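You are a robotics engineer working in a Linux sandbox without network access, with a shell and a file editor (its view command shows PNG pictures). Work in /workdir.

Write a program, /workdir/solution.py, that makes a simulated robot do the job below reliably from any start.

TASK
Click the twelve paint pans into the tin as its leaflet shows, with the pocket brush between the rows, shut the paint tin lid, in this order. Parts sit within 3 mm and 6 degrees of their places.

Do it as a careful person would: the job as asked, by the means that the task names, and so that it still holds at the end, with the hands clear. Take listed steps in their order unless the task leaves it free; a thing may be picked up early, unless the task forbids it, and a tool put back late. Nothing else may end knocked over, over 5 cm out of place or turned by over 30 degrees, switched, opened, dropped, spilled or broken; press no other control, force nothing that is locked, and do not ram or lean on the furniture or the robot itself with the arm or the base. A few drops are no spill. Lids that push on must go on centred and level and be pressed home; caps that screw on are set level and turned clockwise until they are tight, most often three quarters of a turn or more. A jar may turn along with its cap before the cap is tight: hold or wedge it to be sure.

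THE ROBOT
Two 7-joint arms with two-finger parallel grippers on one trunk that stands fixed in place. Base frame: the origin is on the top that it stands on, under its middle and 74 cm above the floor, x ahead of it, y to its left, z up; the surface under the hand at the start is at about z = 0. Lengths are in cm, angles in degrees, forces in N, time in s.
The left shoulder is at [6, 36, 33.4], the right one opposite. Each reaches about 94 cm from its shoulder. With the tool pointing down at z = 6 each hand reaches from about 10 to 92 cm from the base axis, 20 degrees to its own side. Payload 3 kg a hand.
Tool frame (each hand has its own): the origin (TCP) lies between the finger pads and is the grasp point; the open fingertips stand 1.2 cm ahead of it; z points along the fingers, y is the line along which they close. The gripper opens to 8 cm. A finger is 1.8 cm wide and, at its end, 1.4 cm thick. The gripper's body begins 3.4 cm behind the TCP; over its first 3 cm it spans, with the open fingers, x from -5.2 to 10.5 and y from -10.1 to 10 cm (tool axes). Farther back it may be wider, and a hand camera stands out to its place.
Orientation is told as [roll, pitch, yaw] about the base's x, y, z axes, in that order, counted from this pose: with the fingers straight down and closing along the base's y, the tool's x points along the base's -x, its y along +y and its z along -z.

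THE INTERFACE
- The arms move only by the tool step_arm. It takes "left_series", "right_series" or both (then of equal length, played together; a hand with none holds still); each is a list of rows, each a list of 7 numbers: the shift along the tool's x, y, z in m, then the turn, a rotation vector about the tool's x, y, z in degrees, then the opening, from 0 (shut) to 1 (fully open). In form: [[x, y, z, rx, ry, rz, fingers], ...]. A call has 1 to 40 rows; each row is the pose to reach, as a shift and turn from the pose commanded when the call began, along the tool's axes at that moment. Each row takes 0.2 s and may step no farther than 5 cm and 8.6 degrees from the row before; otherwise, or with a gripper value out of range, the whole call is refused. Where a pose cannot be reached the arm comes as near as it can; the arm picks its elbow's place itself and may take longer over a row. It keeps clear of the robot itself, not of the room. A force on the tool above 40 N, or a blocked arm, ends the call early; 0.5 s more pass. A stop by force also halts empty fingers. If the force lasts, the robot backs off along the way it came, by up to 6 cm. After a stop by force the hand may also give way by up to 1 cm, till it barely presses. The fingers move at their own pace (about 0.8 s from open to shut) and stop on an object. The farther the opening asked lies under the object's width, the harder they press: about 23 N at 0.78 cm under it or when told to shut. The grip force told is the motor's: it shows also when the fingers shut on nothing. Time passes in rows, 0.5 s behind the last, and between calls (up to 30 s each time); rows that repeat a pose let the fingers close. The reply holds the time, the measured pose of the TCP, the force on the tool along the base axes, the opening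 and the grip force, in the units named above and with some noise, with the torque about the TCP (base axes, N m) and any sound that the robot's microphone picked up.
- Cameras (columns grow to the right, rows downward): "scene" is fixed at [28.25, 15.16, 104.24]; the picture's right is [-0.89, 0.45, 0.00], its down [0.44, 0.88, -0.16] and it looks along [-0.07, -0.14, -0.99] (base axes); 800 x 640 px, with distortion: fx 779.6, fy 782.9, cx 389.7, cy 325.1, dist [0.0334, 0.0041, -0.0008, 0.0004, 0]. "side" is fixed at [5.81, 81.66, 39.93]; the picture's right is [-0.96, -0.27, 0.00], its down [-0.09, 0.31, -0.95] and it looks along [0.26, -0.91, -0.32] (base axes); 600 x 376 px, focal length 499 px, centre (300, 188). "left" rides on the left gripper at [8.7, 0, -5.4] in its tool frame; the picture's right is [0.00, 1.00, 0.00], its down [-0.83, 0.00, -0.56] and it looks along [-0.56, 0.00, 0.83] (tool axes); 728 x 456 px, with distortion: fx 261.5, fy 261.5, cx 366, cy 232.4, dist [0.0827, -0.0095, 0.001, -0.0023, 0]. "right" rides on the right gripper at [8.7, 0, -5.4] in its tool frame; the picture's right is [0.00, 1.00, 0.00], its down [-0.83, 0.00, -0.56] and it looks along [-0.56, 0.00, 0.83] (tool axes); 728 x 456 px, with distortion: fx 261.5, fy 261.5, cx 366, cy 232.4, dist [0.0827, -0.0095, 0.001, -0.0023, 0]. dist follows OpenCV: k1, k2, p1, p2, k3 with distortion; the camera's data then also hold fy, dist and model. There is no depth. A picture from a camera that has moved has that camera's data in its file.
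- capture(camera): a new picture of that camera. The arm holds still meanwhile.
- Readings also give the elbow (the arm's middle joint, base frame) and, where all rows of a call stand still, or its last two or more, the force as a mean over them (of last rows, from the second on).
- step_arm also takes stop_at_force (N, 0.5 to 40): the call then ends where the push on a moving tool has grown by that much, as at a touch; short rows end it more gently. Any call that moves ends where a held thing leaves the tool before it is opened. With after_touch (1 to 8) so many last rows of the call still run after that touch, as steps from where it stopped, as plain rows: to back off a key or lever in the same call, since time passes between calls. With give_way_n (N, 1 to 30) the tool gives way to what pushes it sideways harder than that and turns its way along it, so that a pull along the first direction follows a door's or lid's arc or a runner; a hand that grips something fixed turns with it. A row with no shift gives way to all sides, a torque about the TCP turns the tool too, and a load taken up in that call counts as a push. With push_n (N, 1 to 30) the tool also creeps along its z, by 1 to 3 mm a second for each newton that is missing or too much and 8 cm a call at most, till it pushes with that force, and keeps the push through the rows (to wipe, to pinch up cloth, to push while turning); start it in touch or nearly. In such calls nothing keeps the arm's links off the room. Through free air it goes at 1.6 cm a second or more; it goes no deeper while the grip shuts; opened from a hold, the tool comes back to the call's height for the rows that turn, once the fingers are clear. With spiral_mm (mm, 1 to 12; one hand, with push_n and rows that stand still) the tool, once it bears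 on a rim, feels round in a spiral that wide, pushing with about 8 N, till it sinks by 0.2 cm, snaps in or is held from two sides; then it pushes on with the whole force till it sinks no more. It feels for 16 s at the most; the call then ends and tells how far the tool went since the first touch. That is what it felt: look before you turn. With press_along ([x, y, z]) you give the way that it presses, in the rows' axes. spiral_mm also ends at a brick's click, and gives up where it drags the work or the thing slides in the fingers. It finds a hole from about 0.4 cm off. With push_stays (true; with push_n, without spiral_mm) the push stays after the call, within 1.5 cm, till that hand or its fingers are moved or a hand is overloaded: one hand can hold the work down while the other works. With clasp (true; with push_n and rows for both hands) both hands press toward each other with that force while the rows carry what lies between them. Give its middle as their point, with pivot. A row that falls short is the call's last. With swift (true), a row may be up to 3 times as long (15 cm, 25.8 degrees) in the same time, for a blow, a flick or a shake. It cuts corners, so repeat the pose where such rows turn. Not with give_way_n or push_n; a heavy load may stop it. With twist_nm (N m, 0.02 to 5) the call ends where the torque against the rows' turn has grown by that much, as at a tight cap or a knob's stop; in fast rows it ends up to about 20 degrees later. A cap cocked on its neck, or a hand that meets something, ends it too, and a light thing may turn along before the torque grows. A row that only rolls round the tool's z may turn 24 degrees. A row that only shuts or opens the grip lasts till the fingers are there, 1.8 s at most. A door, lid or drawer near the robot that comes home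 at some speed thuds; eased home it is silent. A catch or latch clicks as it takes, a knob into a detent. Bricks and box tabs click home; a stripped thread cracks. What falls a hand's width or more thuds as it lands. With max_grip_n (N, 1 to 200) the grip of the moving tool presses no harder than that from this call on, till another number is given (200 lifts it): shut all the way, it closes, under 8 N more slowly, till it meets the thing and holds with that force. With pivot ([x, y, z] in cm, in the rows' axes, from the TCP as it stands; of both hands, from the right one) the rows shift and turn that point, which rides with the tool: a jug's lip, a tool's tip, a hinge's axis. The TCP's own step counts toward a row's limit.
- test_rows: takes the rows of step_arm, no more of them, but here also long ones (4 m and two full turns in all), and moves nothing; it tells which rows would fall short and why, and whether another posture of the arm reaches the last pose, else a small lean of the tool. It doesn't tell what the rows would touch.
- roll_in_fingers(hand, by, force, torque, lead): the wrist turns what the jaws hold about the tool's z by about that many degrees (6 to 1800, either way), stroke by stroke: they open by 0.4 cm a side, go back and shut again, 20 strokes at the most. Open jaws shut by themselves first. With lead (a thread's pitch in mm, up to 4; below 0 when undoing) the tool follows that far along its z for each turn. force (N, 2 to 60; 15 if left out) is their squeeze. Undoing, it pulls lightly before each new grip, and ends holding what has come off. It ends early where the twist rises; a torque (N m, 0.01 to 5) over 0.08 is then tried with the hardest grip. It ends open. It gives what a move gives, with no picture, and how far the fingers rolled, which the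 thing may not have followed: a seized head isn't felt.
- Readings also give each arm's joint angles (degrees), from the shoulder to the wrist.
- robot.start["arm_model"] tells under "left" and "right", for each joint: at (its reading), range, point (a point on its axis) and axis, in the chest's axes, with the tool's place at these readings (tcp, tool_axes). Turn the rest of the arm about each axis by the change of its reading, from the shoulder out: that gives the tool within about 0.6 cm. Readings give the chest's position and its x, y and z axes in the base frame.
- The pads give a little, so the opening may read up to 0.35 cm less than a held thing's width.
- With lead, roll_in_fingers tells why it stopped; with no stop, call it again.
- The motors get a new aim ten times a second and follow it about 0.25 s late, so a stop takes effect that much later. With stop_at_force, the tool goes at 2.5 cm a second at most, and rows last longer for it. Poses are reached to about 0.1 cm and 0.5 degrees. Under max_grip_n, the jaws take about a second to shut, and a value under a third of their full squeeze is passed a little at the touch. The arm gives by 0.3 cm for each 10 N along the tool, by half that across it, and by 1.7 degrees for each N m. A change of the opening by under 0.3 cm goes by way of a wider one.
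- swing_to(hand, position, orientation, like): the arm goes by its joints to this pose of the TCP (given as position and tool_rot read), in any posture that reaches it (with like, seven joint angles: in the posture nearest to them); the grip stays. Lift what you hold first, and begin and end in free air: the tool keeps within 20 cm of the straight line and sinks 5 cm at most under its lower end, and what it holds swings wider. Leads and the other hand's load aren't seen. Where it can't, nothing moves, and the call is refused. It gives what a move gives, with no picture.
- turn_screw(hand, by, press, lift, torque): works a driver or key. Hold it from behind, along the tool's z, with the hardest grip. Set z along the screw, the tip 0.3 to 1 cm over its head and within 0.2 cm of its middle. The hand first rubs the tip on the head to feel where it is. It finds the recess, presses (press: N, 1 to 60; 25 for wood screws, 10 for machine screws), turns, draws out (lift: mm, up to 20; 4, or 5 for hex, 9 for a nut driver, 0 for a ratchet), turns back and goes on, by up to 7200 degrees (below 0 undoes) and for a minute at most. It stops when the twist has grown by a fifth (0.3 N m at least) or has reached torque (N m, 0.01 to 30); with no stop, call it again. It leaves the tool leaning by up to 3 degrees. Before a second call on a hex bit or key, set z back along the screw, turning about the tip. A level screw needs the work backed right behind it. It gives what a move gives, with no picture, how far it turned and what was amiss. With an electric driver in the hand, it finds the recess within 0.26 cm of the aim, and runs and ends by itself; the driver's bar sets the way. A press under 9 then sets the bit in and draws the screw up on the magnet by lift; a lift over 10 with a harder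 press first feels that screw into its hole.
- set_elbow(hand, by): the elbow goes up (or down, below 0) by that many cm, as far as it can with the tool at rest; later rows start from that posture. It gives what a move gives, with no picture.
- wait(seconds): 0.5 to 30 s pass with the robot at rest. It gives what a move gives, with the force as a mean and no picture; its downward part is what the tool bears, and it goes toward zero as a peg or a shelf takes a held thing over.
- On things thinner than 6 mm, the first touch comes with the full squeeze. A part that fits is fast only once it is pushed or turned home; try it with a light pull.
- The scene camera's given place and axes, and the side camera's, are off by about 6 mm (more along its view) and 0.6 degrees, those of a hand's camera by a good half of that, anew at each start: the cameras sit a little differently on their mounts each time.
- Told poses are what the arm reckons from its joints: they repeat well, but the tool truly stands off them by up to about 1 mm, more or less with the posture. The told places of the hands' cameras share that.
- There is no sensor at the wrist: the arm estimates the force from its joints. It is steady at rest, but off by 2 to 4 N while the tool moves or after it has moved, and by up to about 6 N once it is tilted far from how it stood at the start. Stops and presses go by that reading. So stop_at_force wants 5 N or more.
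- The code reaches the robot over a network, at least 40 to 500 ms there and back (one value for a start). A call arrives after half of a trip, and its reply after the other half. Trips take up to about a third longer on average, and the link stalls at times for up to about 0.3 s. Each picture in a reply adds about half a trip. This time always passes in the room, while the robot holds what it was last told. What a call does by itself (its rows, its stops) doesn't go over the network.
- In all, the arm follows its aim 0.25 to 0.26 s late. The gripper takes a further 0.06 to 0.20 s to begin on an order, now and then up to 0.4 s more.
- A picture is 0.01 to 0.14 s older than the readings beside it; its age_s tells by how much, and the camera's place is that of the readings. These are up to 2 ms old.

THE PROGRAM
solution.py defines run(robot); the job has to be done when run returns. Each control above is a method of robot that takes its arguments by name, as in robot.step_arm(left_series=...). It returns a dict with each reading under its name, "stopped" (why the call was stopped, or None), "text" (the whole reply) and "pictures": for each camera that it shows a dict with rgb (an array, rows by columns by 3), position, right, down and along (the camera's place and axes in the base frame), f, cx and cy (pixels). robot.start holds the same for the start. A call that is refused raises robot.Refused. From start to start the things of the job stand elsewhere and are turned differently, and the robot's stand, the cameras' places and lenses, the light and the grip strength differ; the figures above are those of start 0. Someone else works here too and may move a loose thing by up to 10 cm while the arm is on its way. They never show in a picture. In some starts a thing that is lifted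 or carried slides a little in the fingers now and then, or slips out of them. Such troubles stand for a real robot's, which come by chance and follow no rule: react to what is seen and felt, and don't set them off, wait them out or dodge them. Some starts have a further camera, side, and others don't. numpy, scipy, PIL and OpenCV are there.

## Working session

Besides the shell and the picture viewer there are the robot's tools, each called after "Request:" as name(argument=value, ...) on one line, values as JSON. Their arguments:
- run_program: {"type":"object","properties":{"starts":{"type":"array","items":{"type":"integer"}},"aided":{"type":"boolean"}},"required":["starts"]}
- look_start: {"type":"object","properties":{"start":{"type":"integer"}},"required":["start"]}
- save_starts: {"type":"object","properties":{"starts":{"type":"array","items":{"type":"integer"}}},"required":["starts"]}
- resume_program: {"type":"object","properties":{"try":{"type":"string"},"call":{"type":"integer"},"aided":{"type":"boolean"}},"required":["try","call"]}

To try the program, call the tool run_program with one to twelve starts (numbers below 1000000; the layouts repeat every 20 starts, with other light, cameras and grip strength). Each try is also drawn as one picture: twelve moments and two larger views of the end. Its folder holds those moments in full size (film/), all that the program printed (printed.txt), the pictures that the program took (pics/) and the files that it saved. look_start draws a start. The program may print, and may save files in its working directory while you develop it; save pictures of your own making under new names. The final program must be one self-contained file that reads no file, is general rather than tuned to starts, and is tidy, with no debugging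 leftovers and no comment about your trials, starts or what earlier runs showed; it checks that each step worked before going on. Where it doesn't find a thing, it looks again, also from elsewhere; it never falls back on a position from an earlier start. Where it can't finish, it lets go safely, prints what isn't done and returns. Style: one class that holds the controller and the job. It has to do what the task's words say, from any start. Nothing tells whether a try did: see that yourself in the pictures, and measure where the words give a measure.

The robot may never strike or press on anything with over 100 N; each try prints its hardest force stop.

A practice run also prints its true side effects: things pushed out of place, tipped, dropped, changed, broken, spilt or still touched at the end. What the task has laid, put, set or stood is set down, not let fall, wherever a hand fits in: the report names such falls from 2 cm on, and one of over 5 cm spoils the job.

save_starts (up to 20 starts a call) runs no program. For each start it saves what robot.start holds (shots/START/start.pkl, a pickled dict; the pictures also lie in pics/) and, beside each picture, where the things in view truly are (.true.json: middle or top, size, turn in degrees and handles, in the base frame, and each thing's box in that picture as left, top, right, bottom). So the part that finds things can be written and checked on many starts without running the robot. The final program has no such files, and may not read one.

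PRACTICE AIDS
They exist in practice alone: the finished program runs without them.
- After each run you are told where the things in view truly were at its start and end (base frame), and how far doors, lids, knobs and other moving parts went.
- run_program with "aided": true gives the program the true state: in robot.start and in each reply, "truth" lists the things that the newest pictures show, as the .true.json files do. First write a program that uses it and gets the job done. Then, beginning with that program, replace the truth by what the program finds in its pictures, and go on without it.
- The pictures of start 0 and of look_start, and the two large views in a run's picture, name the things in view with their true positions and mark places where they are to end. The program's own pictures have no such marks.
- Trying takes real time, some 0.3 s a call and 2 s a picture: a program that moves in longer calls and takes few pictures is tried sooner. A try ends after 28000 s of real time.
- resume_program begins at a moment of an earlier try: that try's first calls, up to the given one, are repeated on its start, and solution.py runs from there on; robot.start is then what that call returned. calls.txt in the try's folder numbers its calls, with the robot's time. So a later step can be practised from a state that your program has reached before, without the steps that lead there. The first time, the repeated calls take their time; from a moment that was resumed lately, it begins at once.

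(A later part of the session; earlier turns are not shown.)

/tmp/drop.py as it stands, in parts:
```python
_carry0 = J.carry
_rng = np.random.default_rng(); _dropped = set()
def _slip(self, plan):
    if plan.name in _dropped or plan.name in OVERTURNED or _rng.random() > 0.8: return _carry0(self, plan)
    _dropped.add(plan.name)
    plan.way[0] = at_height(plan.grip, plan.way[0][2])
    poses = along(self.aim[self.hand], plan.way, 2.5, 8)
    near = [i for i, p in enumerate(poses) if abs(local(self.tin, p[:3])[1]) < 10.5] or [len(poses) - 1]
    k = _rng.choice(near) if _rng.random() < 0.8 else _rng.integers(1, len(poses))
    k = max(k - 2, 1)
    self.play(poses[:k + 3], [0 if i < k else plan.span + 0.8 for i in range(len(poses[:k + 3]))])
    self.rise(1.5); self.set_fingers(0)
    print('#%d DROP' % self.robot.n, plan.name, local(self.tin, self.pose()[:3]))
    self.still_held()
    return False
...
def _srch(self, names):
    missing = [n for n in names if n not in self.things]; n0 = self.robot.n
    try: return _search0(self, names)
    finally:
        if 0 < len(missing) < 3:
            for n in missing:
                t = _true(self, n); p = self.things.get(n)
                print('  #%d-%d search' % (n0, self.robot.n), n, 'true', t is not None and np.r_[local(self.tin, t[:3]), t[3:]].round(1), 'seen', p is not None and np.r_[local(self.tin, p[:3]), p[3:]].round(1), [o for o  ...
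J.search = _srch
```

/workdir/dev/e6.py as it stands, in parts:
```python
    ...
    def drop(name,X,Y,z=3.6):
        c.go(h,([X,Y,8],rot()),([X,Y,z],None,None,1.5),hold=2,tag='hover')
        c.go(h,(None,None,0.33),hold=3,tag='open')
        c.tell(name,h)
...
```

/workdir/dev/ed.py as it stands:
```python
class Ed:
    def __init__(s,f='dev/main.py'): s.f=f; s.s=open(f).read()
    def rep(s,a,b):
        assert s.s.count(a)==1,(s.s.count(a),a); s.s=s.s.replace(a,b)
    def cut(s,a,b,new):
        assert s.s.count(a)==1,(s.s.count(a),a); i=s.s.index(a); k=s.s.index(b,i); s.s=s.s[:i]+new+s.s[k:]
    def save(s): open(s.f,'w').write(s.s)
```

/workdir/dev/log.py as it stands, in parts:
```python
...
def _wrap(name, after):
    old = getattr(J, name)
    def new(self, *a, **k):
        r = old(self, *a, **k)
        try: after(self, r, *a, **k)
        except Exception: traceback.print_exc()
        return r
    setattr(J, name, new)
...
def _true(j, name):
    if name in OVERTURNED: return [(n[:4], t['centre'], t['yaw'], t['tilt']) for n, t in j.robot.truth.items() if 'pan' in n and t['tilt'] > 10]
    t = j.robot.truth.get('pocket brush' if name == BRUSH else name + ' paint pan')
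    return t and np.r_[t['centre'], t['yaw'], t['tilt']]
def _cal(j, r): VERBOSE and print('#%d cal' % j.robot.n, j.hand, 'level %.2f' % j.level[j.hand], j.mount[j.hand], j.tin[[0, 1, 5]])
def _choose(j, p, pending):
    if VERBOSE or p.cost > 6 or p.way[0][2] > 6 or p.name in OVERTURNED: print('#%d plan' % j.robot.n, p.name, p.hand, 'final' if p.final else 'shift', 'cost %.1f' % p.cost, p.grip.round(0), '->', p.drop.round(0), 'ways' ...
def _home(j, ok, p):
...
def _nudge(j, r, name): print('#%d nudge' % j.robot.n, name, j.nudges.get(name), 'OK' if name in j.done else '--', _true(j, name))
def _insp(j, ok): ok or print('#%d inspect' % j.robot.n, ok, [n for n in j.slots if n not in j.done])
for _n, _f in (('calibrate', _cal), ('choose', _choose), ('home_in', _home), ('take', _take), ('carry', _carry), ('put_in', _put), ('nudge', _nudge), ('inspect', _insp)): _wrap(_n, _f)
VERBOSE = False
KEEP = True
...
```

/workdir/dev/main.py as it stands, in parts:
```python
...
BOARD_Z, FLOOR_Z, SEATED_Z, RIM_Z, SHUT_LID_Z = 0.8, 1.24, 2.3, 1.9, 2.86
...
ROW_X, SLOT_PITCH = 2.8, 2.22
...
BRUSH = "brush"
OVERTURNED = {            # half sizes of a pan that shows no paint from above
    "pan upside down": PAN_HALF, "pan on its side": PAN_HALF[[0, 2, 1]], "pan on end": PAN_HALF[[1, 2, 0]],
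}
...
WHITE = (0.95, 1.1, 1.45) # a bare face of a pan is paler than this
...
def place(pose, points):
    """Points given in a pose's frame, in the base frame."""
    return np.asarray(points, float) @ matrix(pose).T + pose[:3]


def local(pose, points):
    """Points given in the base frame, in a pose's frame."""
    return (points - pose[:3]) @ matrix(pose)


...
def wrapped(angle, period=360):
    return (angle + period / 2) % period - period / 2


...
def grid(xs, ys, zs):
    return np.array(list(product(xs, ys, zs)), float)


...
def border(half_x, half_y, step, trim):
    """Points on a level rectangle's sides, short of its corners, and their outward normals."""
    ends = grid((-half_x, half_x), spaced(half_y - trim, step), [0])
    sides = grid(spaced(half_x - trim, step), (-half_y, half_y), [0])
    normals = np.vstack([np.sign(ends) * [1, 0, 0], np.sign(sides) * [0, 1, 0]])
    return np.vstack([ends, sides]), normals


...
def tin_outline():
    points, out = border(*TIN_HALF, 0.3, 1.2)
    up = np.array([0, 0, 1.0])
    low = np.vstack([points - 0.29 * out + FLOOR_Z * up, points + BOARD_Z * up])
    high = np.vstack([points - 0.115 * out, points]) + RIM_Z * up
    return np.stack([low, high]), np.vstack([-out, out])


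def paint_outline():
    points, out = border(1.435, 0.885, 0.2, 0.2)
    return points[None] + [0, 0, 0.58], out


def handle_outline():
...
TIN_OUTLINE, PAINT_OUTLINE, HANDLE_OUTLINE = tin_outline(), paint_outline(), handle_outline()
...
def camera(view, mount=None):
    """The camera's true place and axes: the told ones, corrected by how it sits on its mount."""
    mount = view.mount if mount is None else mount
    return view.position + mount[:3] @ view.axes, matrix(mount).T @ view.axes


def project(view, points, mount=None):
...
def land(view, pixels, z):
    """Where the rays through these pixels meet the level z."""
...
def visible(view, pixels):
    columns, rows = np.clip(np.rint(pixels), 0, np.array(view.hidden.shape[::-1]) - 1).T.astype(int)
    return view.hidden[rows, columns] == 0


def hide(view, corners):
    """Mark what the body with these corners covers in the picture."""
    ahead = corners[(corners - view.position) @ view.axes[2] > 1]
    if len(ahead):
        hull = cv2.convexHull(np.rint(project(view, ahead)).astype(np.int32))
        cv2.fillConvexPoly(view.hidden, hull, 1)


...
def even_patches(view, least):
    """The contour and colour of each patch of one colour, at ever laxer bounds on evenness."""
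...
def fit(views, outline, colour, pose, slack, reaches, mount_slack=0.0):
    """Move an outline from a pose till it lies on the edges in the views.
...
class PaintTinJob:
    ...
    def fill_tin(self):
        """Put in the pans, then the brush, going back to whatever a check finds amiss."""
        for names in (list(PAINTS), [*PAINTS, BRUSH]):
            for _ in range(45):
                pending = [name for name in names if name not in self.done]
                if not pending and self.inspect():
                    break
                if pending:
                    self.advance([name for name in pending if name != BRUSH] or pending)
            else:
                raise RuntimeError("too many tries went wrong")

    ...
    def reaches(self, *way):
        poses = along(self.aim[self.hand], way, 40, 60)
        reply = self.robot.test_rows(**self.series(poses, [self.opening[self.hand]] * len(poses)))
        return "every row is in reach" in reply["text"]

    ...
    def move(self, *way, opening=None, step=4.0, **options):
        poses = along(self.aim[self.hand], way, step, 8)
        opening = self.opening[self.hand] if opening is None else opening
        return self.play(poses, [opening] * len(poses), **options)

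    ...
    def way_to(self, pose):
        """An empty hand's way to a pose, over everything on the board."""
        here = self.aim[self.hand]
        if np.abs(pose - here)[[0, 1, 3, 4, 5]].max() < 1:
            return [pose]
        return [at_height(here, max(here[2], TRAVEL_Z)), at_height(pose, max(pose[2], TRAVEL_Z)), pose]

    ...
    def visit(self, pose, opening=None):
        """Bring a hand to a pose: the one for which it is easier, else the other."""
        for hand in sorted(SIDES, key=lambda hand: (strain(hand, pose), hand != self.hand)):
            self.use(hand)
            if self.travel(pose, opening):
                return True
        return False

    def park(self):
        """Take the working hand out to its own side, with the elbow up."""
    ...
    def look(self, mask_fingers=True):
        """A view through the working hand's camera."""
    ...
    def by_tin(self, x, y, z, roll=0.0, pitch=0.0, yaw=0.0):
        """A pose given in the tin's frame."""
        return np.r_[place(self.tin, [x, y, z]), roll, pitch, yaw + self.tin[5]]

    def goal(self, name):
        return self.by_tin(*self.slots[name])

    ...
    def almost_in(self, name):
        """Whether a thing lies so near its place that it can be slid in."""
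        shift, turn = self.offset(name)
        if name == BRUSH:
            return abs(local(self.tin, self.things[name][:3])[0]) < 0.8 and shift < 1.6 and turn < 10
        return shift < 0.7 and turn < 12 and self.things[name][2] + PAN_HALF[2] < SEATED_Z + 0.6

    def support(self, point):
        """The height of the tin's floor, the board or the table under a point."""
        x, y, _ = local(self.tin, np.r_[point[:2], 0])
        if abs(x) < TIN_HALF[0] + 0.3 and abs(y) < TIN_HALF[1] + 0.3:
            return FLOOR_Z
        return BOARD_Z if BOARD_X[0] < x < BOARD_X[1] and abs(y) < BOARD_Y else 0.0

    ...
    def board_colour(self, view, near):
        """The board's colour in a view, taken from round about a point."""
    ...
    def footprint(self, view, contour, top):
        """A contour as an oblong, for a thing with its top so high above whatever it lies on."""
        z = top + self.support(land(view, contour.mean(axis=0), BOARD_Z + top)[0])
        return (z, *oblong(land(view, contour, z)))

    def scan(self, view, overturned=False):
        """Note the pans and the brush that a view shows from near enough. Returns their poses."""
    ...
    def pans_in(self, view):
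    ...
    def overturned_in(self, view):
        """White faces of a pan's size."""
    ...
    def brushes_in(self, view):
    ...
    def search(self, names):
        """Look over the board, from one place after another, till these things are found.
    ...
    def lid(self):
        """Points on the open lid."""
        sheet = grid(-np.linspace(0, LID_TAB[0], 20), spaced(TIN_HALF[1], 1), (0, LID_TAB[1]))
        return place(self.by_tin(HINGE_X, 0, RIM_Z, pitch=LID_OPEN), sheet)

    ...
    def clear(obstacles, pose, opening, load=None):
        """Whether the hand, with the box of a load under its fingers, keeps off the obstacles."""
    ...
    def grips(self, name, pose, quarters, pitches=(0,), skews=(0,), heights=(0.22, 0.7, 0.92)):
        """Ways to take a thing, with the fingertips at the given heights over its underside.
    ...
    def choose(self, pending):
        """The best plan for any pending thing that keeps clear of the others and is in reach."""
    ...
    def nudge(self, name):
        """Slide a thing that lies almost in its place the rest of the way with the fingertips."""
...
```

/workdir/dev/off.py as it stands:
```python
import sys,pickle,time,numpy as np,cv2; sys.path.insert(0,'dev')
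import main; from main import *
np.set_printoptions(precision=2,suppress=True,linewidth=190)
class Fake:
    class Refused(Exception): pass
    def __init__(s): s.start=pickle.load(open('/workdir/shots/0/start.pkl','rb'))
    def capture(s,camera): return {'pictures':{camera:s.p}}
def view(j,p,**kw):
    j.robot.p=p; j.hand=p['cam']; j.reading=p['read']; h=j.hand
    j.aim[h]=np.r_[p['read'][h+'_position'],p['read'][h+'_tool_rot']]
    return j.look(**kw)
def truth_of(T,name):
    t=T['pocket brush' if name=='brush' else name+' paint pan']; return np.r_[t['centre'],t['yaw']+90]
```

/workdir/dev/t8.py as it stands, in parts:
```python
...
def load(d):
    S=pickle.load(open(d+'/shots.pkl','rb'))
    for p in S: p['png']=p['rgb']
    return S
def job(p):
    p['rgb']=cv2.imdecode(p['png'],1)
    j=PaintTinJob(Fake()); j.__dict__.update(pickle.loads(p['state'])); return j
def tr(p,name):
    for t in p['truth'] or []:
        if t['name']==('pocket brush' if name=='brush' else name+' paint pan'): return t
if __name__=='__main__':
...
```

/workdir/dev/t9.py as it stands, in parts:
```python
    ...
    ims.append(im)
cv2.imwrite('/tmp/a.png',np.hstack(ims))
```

```bash
cd /workdir/dev; cat > t11.py <<'E'
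from t8 import *
# crops of every disturbed pan (tilt>8) in the pictures of the given runs
ims=[];seen=Counter()
for d in sys.argv[1:]:
    S=load('../runs/'+d)
    for p in S:
        for t in p['truth'] or []:
            if 'paint pan' not in t['name'] or t['tilt']<8: continue
            key=(d,t['name'],round(t['centre'][0]),round(t['centre'][1]))
            j=job(p); v=view(j,p); c=project(v,np.array(t['centre'],float)); dist=np.linalg.norm(v.position-t['centre'])
            if dist>25 or not(60<c[0]<668 and 50<c[1]<330) or seen[key]>=3: continue
            if any(np.linalg.norm(v.position-q)<4 for q in seen.get(('pos',key),[])): continue
            seen[key]+=1; seen[('pos',key)]=seen.get(('pos',key),[])+[v.position]
            r=int(900/dist); im=cv2.resize(cv2.getRectSubPix(np.ascontiguousarray(p['rgb'][...,::-1]),(2*r,2*r),tuple(map(float,c))),(200,200),interpolation=cv2.INTER_CUBIC)
            cv2.putText(im,'%s %d %s %d'%(d[-2:],p['n'],t['name'][:5],t['tilt']),(2,12),0,0.42,(255,0,0),1); ims.append((key,im))
ims=[i for k,i in sorted(ims,key=lambda a:a[0])][:48]
while len(ims)%8: ims.append(ims[0]*0)
cv2.imwrite('/tmp/a.png',np.vstack([np.hstack(ims[i:i+8]) for i in range(0,len(ims),8)]))
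E
python t11.py 027_start23 027_start26 027_start28 027_start30
```

```text
(no output)
```

View /tmp/a.png

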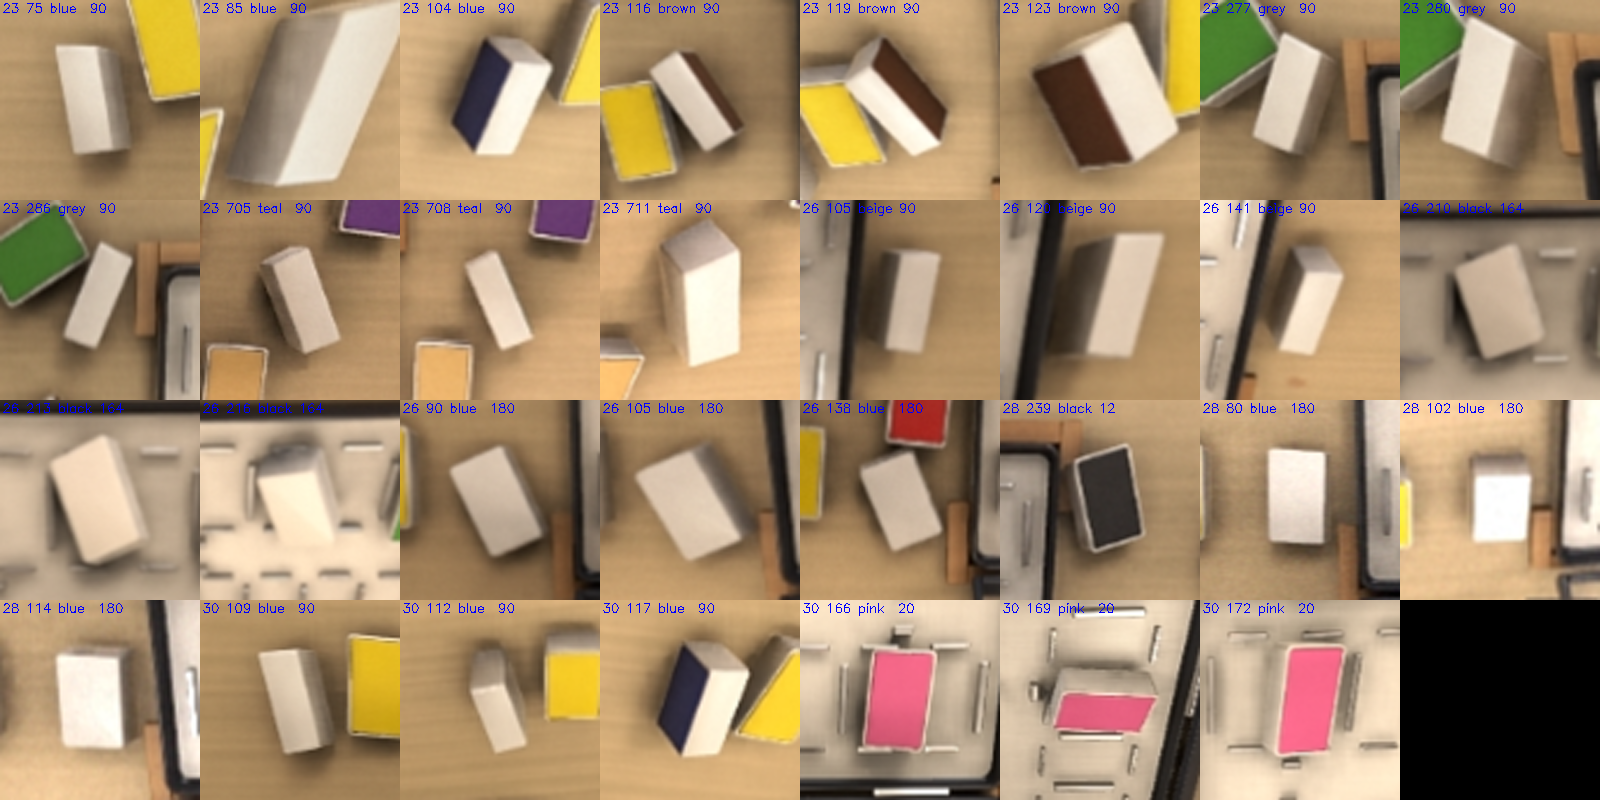

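```bash
cd /workdir/dev; cat > t12.py <<'E'
from t8 import *
from multiprocessing import Pool
def face_outline(half):
    points, out = border(half[0]-.02, half[1]-.02, 0.2, 0.1)
    return points[None] + [0, 0, half[2]], out
def work(a):
    d,p=a; j=job(p); v=view(j,p); out=[]
    if j.tin is None: return out
    for c in (j.lid(), j.leaflet): hide(v,c)
    neg=SimpleNamespace(**{**vars(v),'rgb':255-v.rgb})
    T=[t for t in p['truth'] or [] if 'paint pan' in t['name'] and t['tilt']>45]
    best={}
    for contour,colour in even_patches(v,40):
        for name,half in OVERTURNED.items():
            z,middle,heading,length,width,fill=j.footprint(v,contour,2*half[2])
            mis=np.hypot(length/2/half[0]-.94,width/2/half[1]-.94)
            pose=np.r_[middle,z-half[2],0,0,heading]
            if mis>0.35 or fill<0.7 or np.linalg.norm(pose[:3]-v.position)>33 or pose[0]<9: continue
            rel=colour/j.board_colour(v,pose[:3])
            if not (rel>np.array(WHITE)*0.9).all(): continue
            f=fit([neg],face_outline(half),255-colour,pose,[.6,.6,.2,5,5,10],(6,3,2))
            t=next((t for t in T if np.linalg.norm(f.pose[:2]-t['centre'][:2])<0.6 and (name=='pan on its side')==(t['tilt']<135) and name!='pan on end'),None)
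            key=(t['name'] if t else None,name,tuple(np.round(f.pose[:2]/2)) if not t else 0)
            r=(f.agreeing,mis,fill,(rel/WHITE).min(),j.support(f.pose)==FLOOR_Z,f.pose,t)
            if key not in best or r[0]>best[key][0]: best[key]=r
    for key,r in best.items(): out.append((d,p['n'],key,r))
    for t in T:
        c=project(v,np.array(t['centre'],float)); dist=np.linalg.norm(v.position-t['centre'])
        if dist<28 and 40<c[0]<690 and 40<c[1]<420 and visible(v,c[None])[0] and not any(k[0]==t['name'] for k in best): out.append((d,p['n'],(t['name'],'MISS',0),(0,0,0,0,0,np.r_[t['centre'],t['tilt'],dist,(v.position[2]-2)/dist],t)))
    return out
if __name__=='__main__':
    jobs=[(d,p) for d in sys.argv[1:] for p in load('../runs/'+d) if p['by'] in (['search'],['home_in'])]
    R=sum(Pool(4).map(work,jobs[::2],chunksize=4),[]); pickle.dump(R,open('/tmp/R.pkl','wb')); print(len(jobs)//2)
E
nproc; time python t12.py 027_start23 027_start26 027_start28 027_start30 022_start24 022_start25 && python - <<'E'
import pickle,numpy as np
np.set_printoptions(precision=2,suppress=True,linewidth=190)
R=pickle.load(open('/tmp/R.pkl','rb'))
T=[r for r in R if r[2][0] and r[2][1]!='MISS']; F=[r for r in R if not r[2][0]]; M=[r for r in R if r[2][1]=='MISS']
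print(len(T),len(F),len(M))
for k,n in enumerate(['agree','misfit','fill','white']): print(n,np.percentile([r[3][k] for r in T],[0,5,15,50,85,95,100]),np.percentile([r[3][k] for r in F],[0,5,15,50,85,95,100]))
print('in tin true',[(r[1],round(r[3][0],2)) for r in T if r[3][4]])
for r in sorted(F,key=lambda r:-r[3][0])[:22]: print(r[0][-2:],r[1],r[2][1],np.array(r[3][:5],float),r[3][5])
print('miss',[(r[0][-2:],r[1],r[2][0][:5],round(r[3][5][5],2)) for r in M][:40])
E
```

```text
2
202
260 2350 2
agree [0.54 0.88 0.95 1.   1.   1.   1.  ] [0.16 0.31 0.4  0.53 0.78 0.86 1.  ]
misfit [0.01 0.02 0.03 0.07 0.2  0.29 0.35] [0.01 0.07 0.12 0.26 0.32 0.34 0.35]
fill [0.7  0.73 0.75 0.84 0.89 0.91 0.96] [0.7  0.71 0.72 0.77 0.83 0.88 0.94]
white [1.   1.1  1.16 1.21 1.26 1.31 1.39] [0.9  0.96 1.04 1.09 1.19 1.27 1.62]
in tin true [(210, np.float64(0.6)), (222, np.float64(0.72)), (232, np.float64(0.96)), (238, np.float64(0.54)), (244, np.float64(0.86)), (259, np.float64(0.72)), (269, np.float64(0.72)), (275, np.float64(0.96)), (286, np.float64(0.74)), (292, np.float64(0.94)), (306, np.float64(1.0)), (313, np.float64(0.72)), (319, np.float64(0.78)), (339, np.float64(0.58)), (345, np.float64(0.98)), (358, np.float64(1.0)), (365, np.float64(0.96))]
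23 243 pan upside down [1.   0.33 0.87 1.21 0.  ] [ 28.55 -19.54   1.43  10.28  -5.52  10.38]
23 283 pan on end [1.   0.04 0.8  1.2  0.  ] [ 21.8  -13.11   2.37  -5.88  -1.13 -22.7 ]
23 360 pan upside down [1.   0.34 0.91 1.21 0.  ] [ 25.42 -13.6    1.3  -18.25  -6.95  25.77]
23 404 pan upside down [1.   0.35 0.91 1.22 0.  ] [ 25.44 -13.6    1.29 -18.28  -6.87  25.81]
23 498 pan upside down [1.   0.34 0.91 1.21 0.  ] [ 25.44 -13.64   1.3  -18.42  -6.71  25.8 ]
23 596 pan upside down [1.   0.34 0.86 1.22 0.  ] [ 28.47 -19.05   1.31  20.48  -8.28   8.81]
23 632 pan upside down [1.   0.34 0.9  1.21 0.  ] [ 25.44 -13.62   1.3  -18.18  -6.96  25.7 ]
23 688 pan upside down [1.   0.34 0.91 1.21 0.  ] [ 25.43 -13.59   1.31 -18.16  -6.88  25.71]
23 738 pan upside down [1.   0.35 0.91 1.22 0.  ] [ 20.44 -13.04   1.25 -32.81  11.62 -19.07]
23 155 pan upside down [0.98 0.34 0.88 1.22 0.  ] [ 28.86 -19.47   1.26  11.75  -6.7   11.34]
23 223 pan upside down [0.98 0.34 0.9  1.22 0.  ] [ 28.38 -19.41   1.46  12.52  -4.91   8.76]
23 726 pan upside down [0.98 0.34 0.91 1.19 0.  ] [23.22  7.91  1.57 35.51  7.23 22.42]
23 167 pan upside down [0.96 0.33 0.89 1.21 0.  ] [ 28.42 -19.18   1.42  15.65  -6.46   9.41]
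23 330 pan upside down [0.96 0.35 0.91 1.21 0.  ] [ 25.3  -14.48   1.49  28.58   6.89  28.52]
23 336 pan upside down [0.96 0.34 0.88 1.24 0.  ] [ 28.3  -18.58   1.35  33.11  -9.93   6.51]
30 169 pan on its side [0.95 0.29 0.77 0.98 1.  ] [27.91 -7.69  2.09 -8.8  -7.16  6.28]
23 215 pan upside down [0.94 0.35 0.89 1.22 0.  ] [ 28.26 -19.06   1.36  21.13  -8.19   8.7 ]
26 292 pan upside down [0.94 0.34 0.88 1.26 0.  ] [ 30.96  11.11   1.35 -14.18  -6.77 -10.85]
23 732 pan on its side [0.93 0.22 0.71 1.09 1.  ] [ 23.41  -5.1    2.3  -12.42   0.1   -0.42]
23 614 pan upside down [0.93 0.31 0.82 1.08 1.  ] [22.77  0.86  1.81 -7.27  1.98  1.85]
23 116 pan upside down [0.92 0.35 0.9  1.11 0.  ] [ 25.3  -14.24   1.61  35.15   1.99  30.98]
23 136 pan upside down [0.92 0.34 0.88 1.27 0.  ] [ 28.56 -19.04   1.25  20.02  -9.22   9.61]
miss [('26', 216, 'black', np.float64(0.78)), ('26', 351, 'black', np.float64(0.9))]
real	0m33.365s
user	1m4.140s
sys	0m1.421s
```

```bash
cd /workdir/dev; cat > t12.py <<'E'
from t8 import *
from multiprocessing import Pool
def face_outline(half):
    points, out = border(half[0]-.02, half[1]-.02, 0.2, 0.1)
    return points[None] + [0, 0, half[2]], out
DIV=np.vstack([grid(np.add.outer((-ROW_X,ROW_X),(-.6,0,.6)).ravel(),SLOT_PITCH*np.arange(-3,4),[1.5]),grid(np.add.outer((-ROW_X,ROW_X),(-1.62,1.62)).ravel(),SLOT_PITCH*np.arange(-2.5,3),[1.5])])
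def work(a):
    d,p=a; j=job(p); v=view(j,p); out=[]
    if j.tin is None: return out
    for c in (j.lid(), j.leaflet): hide(v,c)
    neg=SimpleNamespace(**{**vars(v),'rgb':255-v.rgb})
    T=[t for t in p['truth'] or [] if 'paint pan' in t['name'] and t['tilt']>45]
    px=project(v,place(j.tin,DIV))
    for contour,colour in even_patches(v,40):
        for name,half in OVERTURNED.items():
            z,middle,heading,length,width,fill=j.footprint(v,contour,2*half[2])
            mis=np.hypot(length/2/half[0]-.94,width/2/half[1]-.94)
            pose=np.r_[middle,z-half[2],0,0,heading]
            if mis>0.3 or fill<0.75 or np.linalg.norm(pose[:3]-v.position)>33 or pose[0]<9: continue
            rel=colour/j.board_colour(v,pose[:3])
            if not (rel>np.array(WHITE)).all(): continue
            f=fit([neg],face_outline(half),255-colour,pose,[.6,.6,.2,3,3,10],(6,3,2))
            t=next((t for t in T if np.linalg.norm(f.pose[:2]-t['centre'][:2])<0.7 and (name=='pan on its side')==(t['tilt']<135) and name!='pan on end'),None)
            dv=land(v,px,z); inside=(np.array(half[:2])-np.abs(local(np.r_[middle,z,0,0,heading],dv))[:,:2]).min(1).max()
            out.append((d,p['n'],t and t['name'],name,f.agreeing,mis,fill,inside,j.support(f.pose)==FLOOR_Z,f.pose))
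    for t in T:
        c=project(v,np.array(t['centre'],float)); dist=np.linalg.norm(v.position-t['centre'])
        if dist<28 and 40<c[0]<690 and 40<c[1]<420 and visible(v,c[None])[0]: out.append((d,p['n'],t['name'],'ALL',0,0,0,0,j.support(np.array(t['centre']))==FLOOR_Z,None))
    return out
if __name__=='__main__':
    jobs=[(d,p) for d in sys.argv[1:] for p in load('../runs/'+d) if p['by'] in (['search'],['home_in'])]
    R=sum(Pool(2).map(work,jobs,chunksize=4),[]); pickle.dump(R,open('/tmp/R.pkl','wb')); print(len(jobs))
E
python t12.py 027_start23 027_start26 027_start28 027_start30 022_start24 022_start25 022_start27 022_start29 022_start32 && python - <<'E'
import pickle,numpy as np
np.set_printoptions(precision=2,suppress=True,linewidth=190)
R=pickle.load(open('/tmp/R.pkl','rb'))
for tin in (0,1):
  A={r[:3] for r in R if r[3]=='ALL' and r[8]==tin}
  for ag,mis,fill,ins in ((0.7,.22,.8,-9),(0.7,.22,.8,.25),(0.7,.22,.8,.35),(0.8,.22,.8,.35),(0.7,.22,.75,.35),(0.6,.25,.75,.4),(0.85,.22,.8,-9),(0.85,.22,.75,-9)):
    if (ins>0)!=tin: continue
    ok=[r for r in R if r[3]!='ALL' and r[8]==tin and r[4]>ag and r[5]<mis and r[6]>fill and r[7]>ins]
    F=[r for r in ok if not r[2]]
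    print(tin,ag,mis,fill,ins,'found',len({r[:3] for r in ok}&A),'of',len(A),'false views',len({r[:2] for r in F}))
    if (ag,fill,ins) in((0.7,.8,.35),(0.85,.8,-9)):
        for r in F[:12]: print('    ',r[0][-2:],r[1],r[3],np.array(r[4:8]),r[9])
E
```

```text
509
0 0.7 0.22 0.8 -9 found 359 of 362 false views 17
0 0.85 0.22 0.8 -9 found 358 of 362 false views 11
     23 262 pan on end [ 0.96  0.11  0.88 -2.87] [ 24.71 -13.79   2.24   2.48  -1.45  32.36]
     23 262 pan on end [ 0.96  0.09  0.91 -2.93] [ 24.71 -13.79   2.24   2.47  -1.54  32.41]
     23 262 pan on end [ 0.96  0.07  0.91 -2.97] [ 24.71 -13.79   2.24   2.45  -1.56  32.47]
     23 283 pan on end [ 1.    0.04  0.82 -3.  ] [ 21.81 -13.02   2.38  -3.21  -0.52 -23.32]
     23 283 pan on end [ 1.    0.04  0.82 -3.  ] [ 21.81 -13.02   2.38  -3.18  -0.54 -23.3 ]
     23 333 pan on end [ 0.92  0.06  0.84 -3.02] [ 21.76 -13.06   2.39  -3.14  -0.01 -23.04]
     23 333 pan on end [ 0.92  0.1   0.83 -3.02] [ 21.76 -13.06   2.39  -3.15  -0.01 -23.04]
     23 333 pan on end [ 0.92  0.11  0.84 -3.02] [ 21.76 -13.06   2.39  -3.14   0.01 -23.08]
     23 377 pan on end [ 0.93  0.12  0.86 -2.99] [ 21.77 -13.03   2.4   -3.24   0.14 -23.18]
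     23 377 pan on end [ 0.93  0.18  0.84 -2.99] [ 21.77 -13.03   2.4   -3.25   0.19 -23.22]
     23 377 pan on end [ 0.89  0.2   0.84 -2.99] [ 21.77 -13.03   2.39  -3.27   0.11 -23.21]
     23 424 pan on end [ 0.92  0.12  0.82 -2.98] [ 21.78 -13.02   2.39  -3.22  -0.1  -23.3 ]
0 0.85 0.22 0.75 -9 found 358 of 362 false views 11
1 0.7 0.22 0.8 0.25 found 28 of 37 false views 0
1 0.7 0.22 0.8 0.35 found 26 of 37 false views 0
1 0.8 0.22 0.8 0.35 found 17 of 37 false views 0
1 0.7 0.22 0.75 0.35 found 26 of 37 false views 0
1 0.6 0.25 0.75 0.4 found 28 of 37 false views 0
```

```bash
cd /workdir; python - <<'E'
import sys; sys.path.insert(0,'dev')
from ed import Ed
e=Ed()
e.rep('''ROW_X, SLOT_PITCH = 2.8, 2.22
''','''ROW_X, SLOT_PITCH, SLOT_LENGTH, DIVIDER_Z = 2.8, 2.22, 3.24, 1.5
''')
e.rep('''STANDOFF = 11.7        # a hand comes in to a grip along its fingers from this far
''','''STANDOFF = 11.7        # a hand comes in to a grip along its fingers from this far
PITCH_RANGE = (-28, 48)    # farther, the gripper's body would touch the board
''')
e.cut('def paint_outline():','def handle_outline','''def face_outline(half_x, half_y, z):
    points, out = border(half_x, half_y, 0.2, 0.2)
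    return points[None] + [0, 0, z], out


''')
e.cut('TIN_OUTLINE, PAINT_OUTLINE','def camera(','''TIN_OUTLINE, HANDLE_OUTLINE = tin_outline(), handle_outline()
PAINT_OUTLINE = face_outline(1.435, 0.885, 0.58)
LEVEL_SLACK = [0.6, 0.6, 0.01, 0, 0, 10]    # for a thing that lies level at a known height


def outline_of(name):
    return HANDLE_OUTLINE if name == BRUSH else PAINT_OUTLINE


def altered(view, **changes):
    return SimpleNamespace(**{**vars(view), **changes})


''')
e.rep('''covered = SimpleNamespace(**{**vars(view), "hidden": view.hidden.copy()})''','''covered = altered(view, hidden=view.hidden.copy())''')
e.rep('''        self.last_at = None                # where a thing last left the fingers
''','''        self.last_at = None                # where a thing last left the fingers
        self.roll_axis = 0.0               # heading of the axis about which a pan is being rolled
''')
e.cut('''        pending = self.search(pending)''','''        self.nudges[plan.name] = 0''','''        found = self.search(pending)
        upright = [name for name in found if name not in OVERTURNED]
        for name in upright:
            if self.almost_in(name) and self.nudges[name] < 3:
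                return self.nudge(name)
        # What lies astray in the tin comes first. An overturned pan waits for room on the board.
        astray = [name for name in found if self.support(self.things[name]) == FLOOR_Z]
        plan = self.choose(astray) or self.choose(upright) or self.choose(found)
        if plan is None:
            raise RuntimeError("no way to take: " + ", ".join(found))
''')
e.rep('''        raise RuntimeError(f"no way to take: {', '.join(pending)}")
''','''        return None
''')
e.rep('''    def set_fingers(self, opening):''','''    def settle(self):
        """At rest in free air, take out the drift that long ways add to the reckoned position."""
        self.aim[self.hand] = np.r_[self.pose()[:3], self.aim[self.hand][3:]]

    def set_fingers(self, opening):''')
e.rep('''        return self.reaches(*way) and self.move(*way, pose, opening=opening)
''','''        arrived = self.reaches(*way) and self.move(*way, pose, opening=opening)
        if arrived:
            self.settle()
        return arrived
''')
e.rep('''        """A view through the working hand's camera."""
''','''        """A view through the working hand's camera."""
        self.settle()
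''')
e.rep('''    def footprint(self''','''    @staticmethod
    def measure_overturned(views, name, pose, colour):
        """A white face is paler than what lies round it, so its edges are sought in negatives."""
        negatives = [altered(view, rgb=255 - view.rgb) for view in views]
        slack = [0.6, 0.6, 0.2 * len(views), 3, 3, 10]
        return fit(negatives, face_outline(*OVERTURNED[name]), 255 - colour, pose, slack, (6, 3, 2))

    def measure(self, views, name):
        pose, colour = self.things[name], self.colours[name]
        if name in OVERTURNED:
            return self.measure_overturned(views, name, pose, colour)
        return (self.measure_brush if name == BRUSH else self.measure_pan)(views, pose, colour)

    def footprint(self''')
e.cut('''    def scan(self, view''','''    def pans_in''','''    def scan(self, view, overturned=False):
        """Note the things that a view shows from near enough, with one overturned pan at most."""
        for corners in (self.lid(), self.leaflet):
            hide(view, corners)
        sights = [*self.pans_in(view), *self.brushes_in(view),
                  *(self.overturned_in(view) if overturned else ())]
        for _, name, pose, colour in sorted(sights, key=lambda sight: sight[0]):
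            if np.linalg.norm(pose[:3] - view.position) < 33 and pose[0] > 9 and name not in self.done:
                if name in OVERTURNED:
                    self.forget_overturned()
                self.things[name], self.colours[name] = pose, colour

    def forget_overturned(self):
        for name in OVERTURNED:
            self.things.pop(name, None)

''')
e.rep('''yield name, pan.pose, colour, pan.agreeing - misfit.min()''','''yield pan.agreeing - misfit.min(), name, pan.pose, colour''')
e.rep('''yield BRUSH, brush.pose, colour, brush.agreeing''','''yield brush.agreeing, BRUSH, brush.pose, colour''')
e.cut('''    def overturned_in''','''    def brushes_in''','''    def overturned_in(self, view):
        """White faces of a pan's size, those near the hand scoring best."""
        for (contour, colour), (name, half) in product(even_patches(view, 40), OVERTURNED.items()):
            z, middle, heading, length, width, fill = self.footprint(view, contour, 2 * half[2])
            misfit = np.hypot(length / 2 / half[0] - 0.94, width / 2 / half[1] - 0.94)
            heading = self.roll_axis + wrapped(heading - self.roll_axis, 180)
            pose = np.r_[middle, z - half[2], 0, 0, heading]
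            if misfit > 0.24 or fill < 0.77 or (colour / self.board_colour(view, pose[:3]) < WHITE).any():
                continue
            if self.support(pose) == FLOOR_Z and not self.covers_divider(view, pose, half):
                continue
            face = self.measure_overturned([view], name, pose, colour)
            if face.agreeing > 0.65:
                away = np.linalg.norm(middle - self.pose()[:2])
                yield face.agreeing - misfit - half[2] / 4 - away / 20, name, face.pose, colour

    def covers_divider(self, view, pose, half):
        """Whether a white face in the tin hides a divider, which an empty slot's floor does not."""
        rows = np.array([[-ROW_X], [ROW_X]])
        dividers = np.vstack([
            grid((rows + [-0.6, 0, 0.6]).ravel(), SLOT_PITCH * np.arange(-3, 4), [DIVIDER_Z]),
            grid((rows + [-SLOT_LENGTH / 2, SLOT_LENGTH / 2]).ravel(), SLOT_PITCH * np.arange(-2.5, 3),
                 [DIVIDER_Z])])
        on_face = land(view, project(view, place(self.tin, dividers)), pose[2] + half[2])
        return (np.abs(local(pose, on_face))[:, :2] < half[:2] - 0.3).all(1).any()

''')
e.cut('''    def search(self, names):''','''    def inspect''','''    def search(self, names):
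        """Look over the board, from one place after another, for these things. Returns what is found."""
        stands = [(6, 0, 15), (6, -18, 15), (6, 18, 15), (13, -20, 17), (13, 20, 17), (8, -32, 17),
                  (8, 32, 17), (2, -10, 17), (2, 10, 17), (14, 0, 22), (6, -18, 21), (6, 18, 21)]
        if self.last_at is not None:
            x, y, _ = local(self.tin, self.last_at)
            stands = [(x + 6, y, 14), *sorted(stands, key=lambda stand: abs(stand[1] - y))]
        for stand in stands:
            if sum(name in self.things for name in [*names, *OVERTURNED]) >= len(names):
                break
            if self.visit(self.by_tin(*stand, pitch=20), opening=8):
                self.scan(self.look(), overturned=self.last_at is not None and BRUSH not in names)
        if all(name in self.things for name in names):
            self.forget_overturned()
        found = [name for name in [*names, *OVERTURNED] if name in self.things]
        if not found:
            raise RuntimeError("not found: " + ", ".join(names))
        return found

''')
e.rep('''drop=None, final=False, cost=cost + extra)''','''drop=None, roll=0, final=False, cost=cost + extra)''')
e.cut('''        """Plans that take a thing from a pose straight''','''        goal = self.goal(name)
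        for plan in self.grips(name, pose, (-2''','''        """Plans that take a thing from a pose straight to its place, or roll an overturned pan on.

        A pan is rolled by its ends from face to face, always the same way, till its paint is up.
        """
        if name in OVERTURNED:
            for quarters, (start, end) in (((-1, 3), PITCH_RANGE), ((1, -3), PITCH_RANGE[::-1])):
                for plan in self.grips(name, pose, quarters, [start], heights=[0.22]):
                    plan.roll, plan.cost = end - start, plan.cost - abs(start) / 15
                    yield plan
            return
''')
e.rep('''        return self.grips(name, self.things[name], quarters, (0, 20, 35, 48, -15, -28), skews, (0.22, 0.7))''',
'''        pitches = (0, -15, 20, 35, *PITCH_RANGE)
        return self.grips(name, self.things[name], quarters, pitches, skews, (0.22, 0.7))''')
e.rep('''            plan.cost < 2.9 and self.clear(obstacles, plan.grip, plan.opening)
            and (plan.final or self.clear(obstacles, plan.drop, plan.opening))
''','''            plan.cost < 2.9 and self.clear(obstacles, plan.grip, plan.opening)
''')
e.rep('''            drop = plan.grip + [*shift, 0, 0, turn]
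            if np.linalg.norm(shift) > 3 or abs(wrapped(spot[5] - plan.thing[5])) > 20:''','''            drop = plan.grip + [*shift, 0, plan.roll, turn]
            if plan.roll or np.linalg.norm(shift) > 3 or abs(wrapped(spot[5] - plan.thing[5])) > 20:''')
e.cut('''        for way in (self.way_to(far), [near]):''','''        turn = wrapped(pose[5] - plan.thing[5], 360''','''        del self.things[name]
        for way in (self.way_to(far), [near]):
            if not self.move(*way, way[-1], opening=min(plan.opening + 2, 8)):
                self.park()
                return False
            views.append(self.look())
            self.scan(views[-1], overturned=name in OVERTURNED and name not in self.things)
            if name not in self.things or np.linalg.norm((self.things[name] - plan.thing)[:2]) > 1.2:
                return False
        thing = self.measure(views, name)
        if thing.agreeing < 0.6:
            del self.things[name]
            return False
        pose = self.things[name] = thing.pose
''')
e.rep('''        if held.name not in OVERTURNED:
            self.things[held.name] = np.r_[self.last_at, 0, 0, wrapped(pose[5] + held.turn)]
''','''        heading = wrapped(pose[5] + held.turn)
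        if held.name in OVERTURNED:
            self.roll_axis = heading
        else:
            self.things[held.name] = np.r_[self.last_at, 0, 0, heading]
''')
e.save()
E
grep -n "def choose" -A24 dev/main.py | head -30; sed -i 's/def _choose(j, p, pending):/def _choose(j, p, pending):\n    if p is None: return pending and print("#%d no plan" % j.robot.n, pending)/' dev/log.py
```

```text
952:    def choose(self, pending):
953-        """The best plan for any pending thing that keeps clear of the others and is in reach."""
954-        obstacles = {name: self.obstacles(but=name) for name in pending}
955-        spots = cache(self.free_spots)
956-        direct = [plan for name in pending for plan in self.direct_plans(name, self.things[name])]
957-        refused = set()
958-        for plans in ((plan for plan in direct if plan.cost < 6.5),
959-                      (plan for name in pending for plan in self.shifting_plans(name)),
960-                      (plan for plan in direct if plan.cost >= 6.5)):
961-            for plan in sorted(plans, key=lambda plan: plan.cost):
962-                around, key = obstacles[plan.name], (plan.kind, round(plan.grip[5] / 100))
963-                if key in refused or not all(self.clear(around, backed(plan.grip, by), plan.opening)
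964-                                             for by in (0, 2, 4, 7, STANDOFF)):
965-                    continue
966-                drops = [plan.drop] if plan.drop is not None else self.drops(plan, spots(plan.name), around)
967-                for drop in islice(drops, 2):
968-                    for way in islice(self.routes(plan, drop, around), 2):
969-                        self.use(plan.hand)
970-                        if self.reaches(*self.way_to(backed(plan.grip, STANDOFF)), plan.grip, *way, drop):
971-                            plan.drop, plan.way = drop, way
972-                            return plan
973-                        refused.add(key)
974-        return None
975-
976-    # ----------------------------------------------------------------------------- handling
```

```bash
cd /workdir; sed -i 's/for _ in range(45):/for _ in range(60):/' dev/main.py; cd dev; cat > t13.py <<'E'
from t8 import *
from multiprocessing import Pool
def work(a):
    d,p=a; j=job(p); v=view(j,p)
    if j.tin is None: return None
    j.things={}; j.scan(v,overturned=True)
    T=[t for t in p['truth'] or [] if 'paint pan' in t['name'] and t['tilt']>45]
    for n in OVERTURNED:
        if n in j.things:
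            q=j.things[n]; t=min(T,key=lambda t:np.linalg.norm(q[:2]-t['centre'][:2])) if T else None
            return d,p['n'],n,q,t and np.r_[q[:3]-t['centre'],t['tilt']]
if __name__=='__main__':
    jobs=[(d,p) for d in sys.argv[1:] for p in load('../runs/'+d) if p['by'] in (['search'],['home_in'])]
    R=[r for r in Pool(2).map(work,jobs,chunksize=4) if r]; print(len(jobs),len(R))
    print(np.percentile([np.linalg.norm(r[4][:2]) for r in R if r[4] is not None],[50,90,97]))
    for r in R:
        if r[4] is None or np.linalg.norm(r[4][:2])>0.5 or r[2]=='pan on end': print(*r)
E
python t13.py 027_start23 027_start26 027_start28 027_start30 022_start22 022_start24 022_start25 022_start27 022_start28 022_start29 022_start30 022_start32
```

```text
608 235
[0.08 0.16 0.4 ]
027_start23 65 pan on end [ 25.94 -12.9    2.69   0.37  -4.75  -6.15] None
027_start23 262 pan on end [ 24.7  -13.78   2.18   4.52  -1.02  32.11] [-0.7   0.52  0.38 90.  ]
027_start23 267 pan on end [ 24.15 -12.43   2.5    2.2   -2.98  -3.39] [-1.25  1.87  0.7  90.  ]
027_start23 321 pan on end [25.82  5.98  2.8  -5.25 -4.27  5.74] [ 5.02 19.08  1.   90.  ]
027_start23 430 pan upside down [27.91 -1.97  1.94 -5.04  2.14 -0.83] [ 2.51 12.33  0.14 90.  ]
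027_start26 110 pan upside down [34.08 -8.03  1.17 -1.33 -0.94 22.98] [  0.38   0.37  -0.23 180.  ]
027_start28 104 pan on end [ 24.3  -14.39   3.09   4.44  -3.6   -2.87] [ -8.9    3.61   1.69 180.  ]
022_start22 169 pan on end [ 27.26 -11.92   2.58   9.93  -0.88  -1.55] None
022_start25 82 pan on end [21.46  4.95  3.36 -4.71 -1.07  0.54] None
022_start25 116 pan on end [ 21.95 -11.99   2.54   9.62   0.51   2.3 ] None
022_start27 146 pan on end [25.15  5.69  2.83 -8.05 -4.33  5.49] None
022_start28 155 pan on its side [ 26.52  -0.07   2.47 -10.88   0.35  -0.6 ] None
022_start28 172 pan on end [ 31.2   -0.03   2.38  -0.34  -5.77 -90.  ] None
022_start29 65 pan on end [23.92 -7.5   2.44  2.63 -2.44 -0.85] None
022_start30 137 pan on end [ 23.83 -11.3    3.14   4.31  -2.7    2.55] None
022_start30 169 pan on end [ 27.16 -12.1    2.57   9.32  -0.16   1.56] None
022_start32 65 pan on end [ 24.8  -12.76   2.67   5.53  -4.04  -5.74] None
022_start32 82 pan on end [30.99  5.91  2.72 -5.42 -2.81  3.64] None
```

```bash
cd /workdir; python - <<'E'
import sys; sys.path.insert(0,'dev')
from ed import Ed
e=Ed()
e.rep('''            if self.support(pose) == FLOOR_Z and not self.covers_divider(view, pose, half):
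''','''            behind = land(view, contour.mean(axis=0), FLOOR_Z)[0]
            if self.support(behind) == FLOOR_Z and not self.covers_divider(view, pose, half):
''')
e.rep('''"""Whether a white face in the tin hides a divider, which an empty slot's floor does not."""''','''"""Whether a white face hides one of the tin's dividers, as an empty slot's floor does not."""''')
e.rep('''            stands = [(x + 6, y, 14), *sorted(stands, key=lambda stand: abs(stand[1] - y))]
''','''            aside = (0, -4, 4)[sum(self.failures.values()) % 3]    # a new angle after each failure
            stands = [(x + 6, y + aside, 14), *sorted(stands, key=lambda stand: abs(stand[1] - y))]
''')
e.save()
e=Ed('dev/drop.py')
e.rep('''    if plan.name in _dropped or plan.name in OVERTURNED or _rng.random() > 0.8: return _carry0(self, plan)
    _dropped.add(plan.name)''','''    if len(_dropped) >= 9 or any(n in self.things for n in OVERTURNED) or not plan.final or _rng.random() > (0.15 + 0.06 * len(self.done)): return _carry0(self, plan)
    _dropped.add(self.robot.n)''')
e.rep('''abs(local(self.tin, p[:3])[1]) < 10.5]''','''abs(local(self.tin, p[:3])[1]) < 7]''')
e.rep('''k = max(k - 2, 1)''','''k = max(k - 1, 1)''')
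e.rep('''        if 0 < len(missing) < 3:''','''        if 0 < len(missing) < 3 and self.robot.n > n0:''')
e.rep('''p is not None and np.r_[local(self.tin, p[:3]), p[3:]].round(1), [o for o in OVERTURNED if o in self.things])''','''p is not None and np.r_[local(self.tin, p[:3]), p[3:]].round(1), *[(o[4:], *local(self.tin, self.things[o][:3]).round(1).tolist()) for o in OVERTURNED if o in self.things])''')
e.save()
e=Ed('dev/log.py')
e.rep('''if VERBOSE or p.cost > 6 or p.way[0][2] > 6 or p.name in OVERTURNED:''','''if VERBOSE or p.cost > 8 or p.way[0][2] > 8 or p.name in OVERTURNED:''')
e.rep('''print('#%d inspect' % j.robot.n, ok, [n for n in j.slots if n not in j.done])''','''print('#%d inspect' % j.robot.n, ok, [n for n in j.slots if n not in j.done])
def _lid(j, r): print('brush', _true(j, BRUSH))
_wrap('shut_lid', _lid)''')
e.save()
E
cd dev; python t13.py 027_start23 027_start28  022_start22 022_start25 022_start27 022_start28 022_start29 022_start30 022_start32; cd ..; cat dev/main.py dev/log.py dev/drop.py > solution.py
```

```text
476 156
[0.09 0.14 0.19]
027_start23 262 pan on end [ 24.7  -13.78   2.18   4.52  -1.02  32.11] [-0.7   0.52  0.38 90.  ]
027_start23 430 pan upside down [27.91 -1.97  1.94 -5.04  2.14 -0.83] [ 2.51 12.33  0.14 90.  ]
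```

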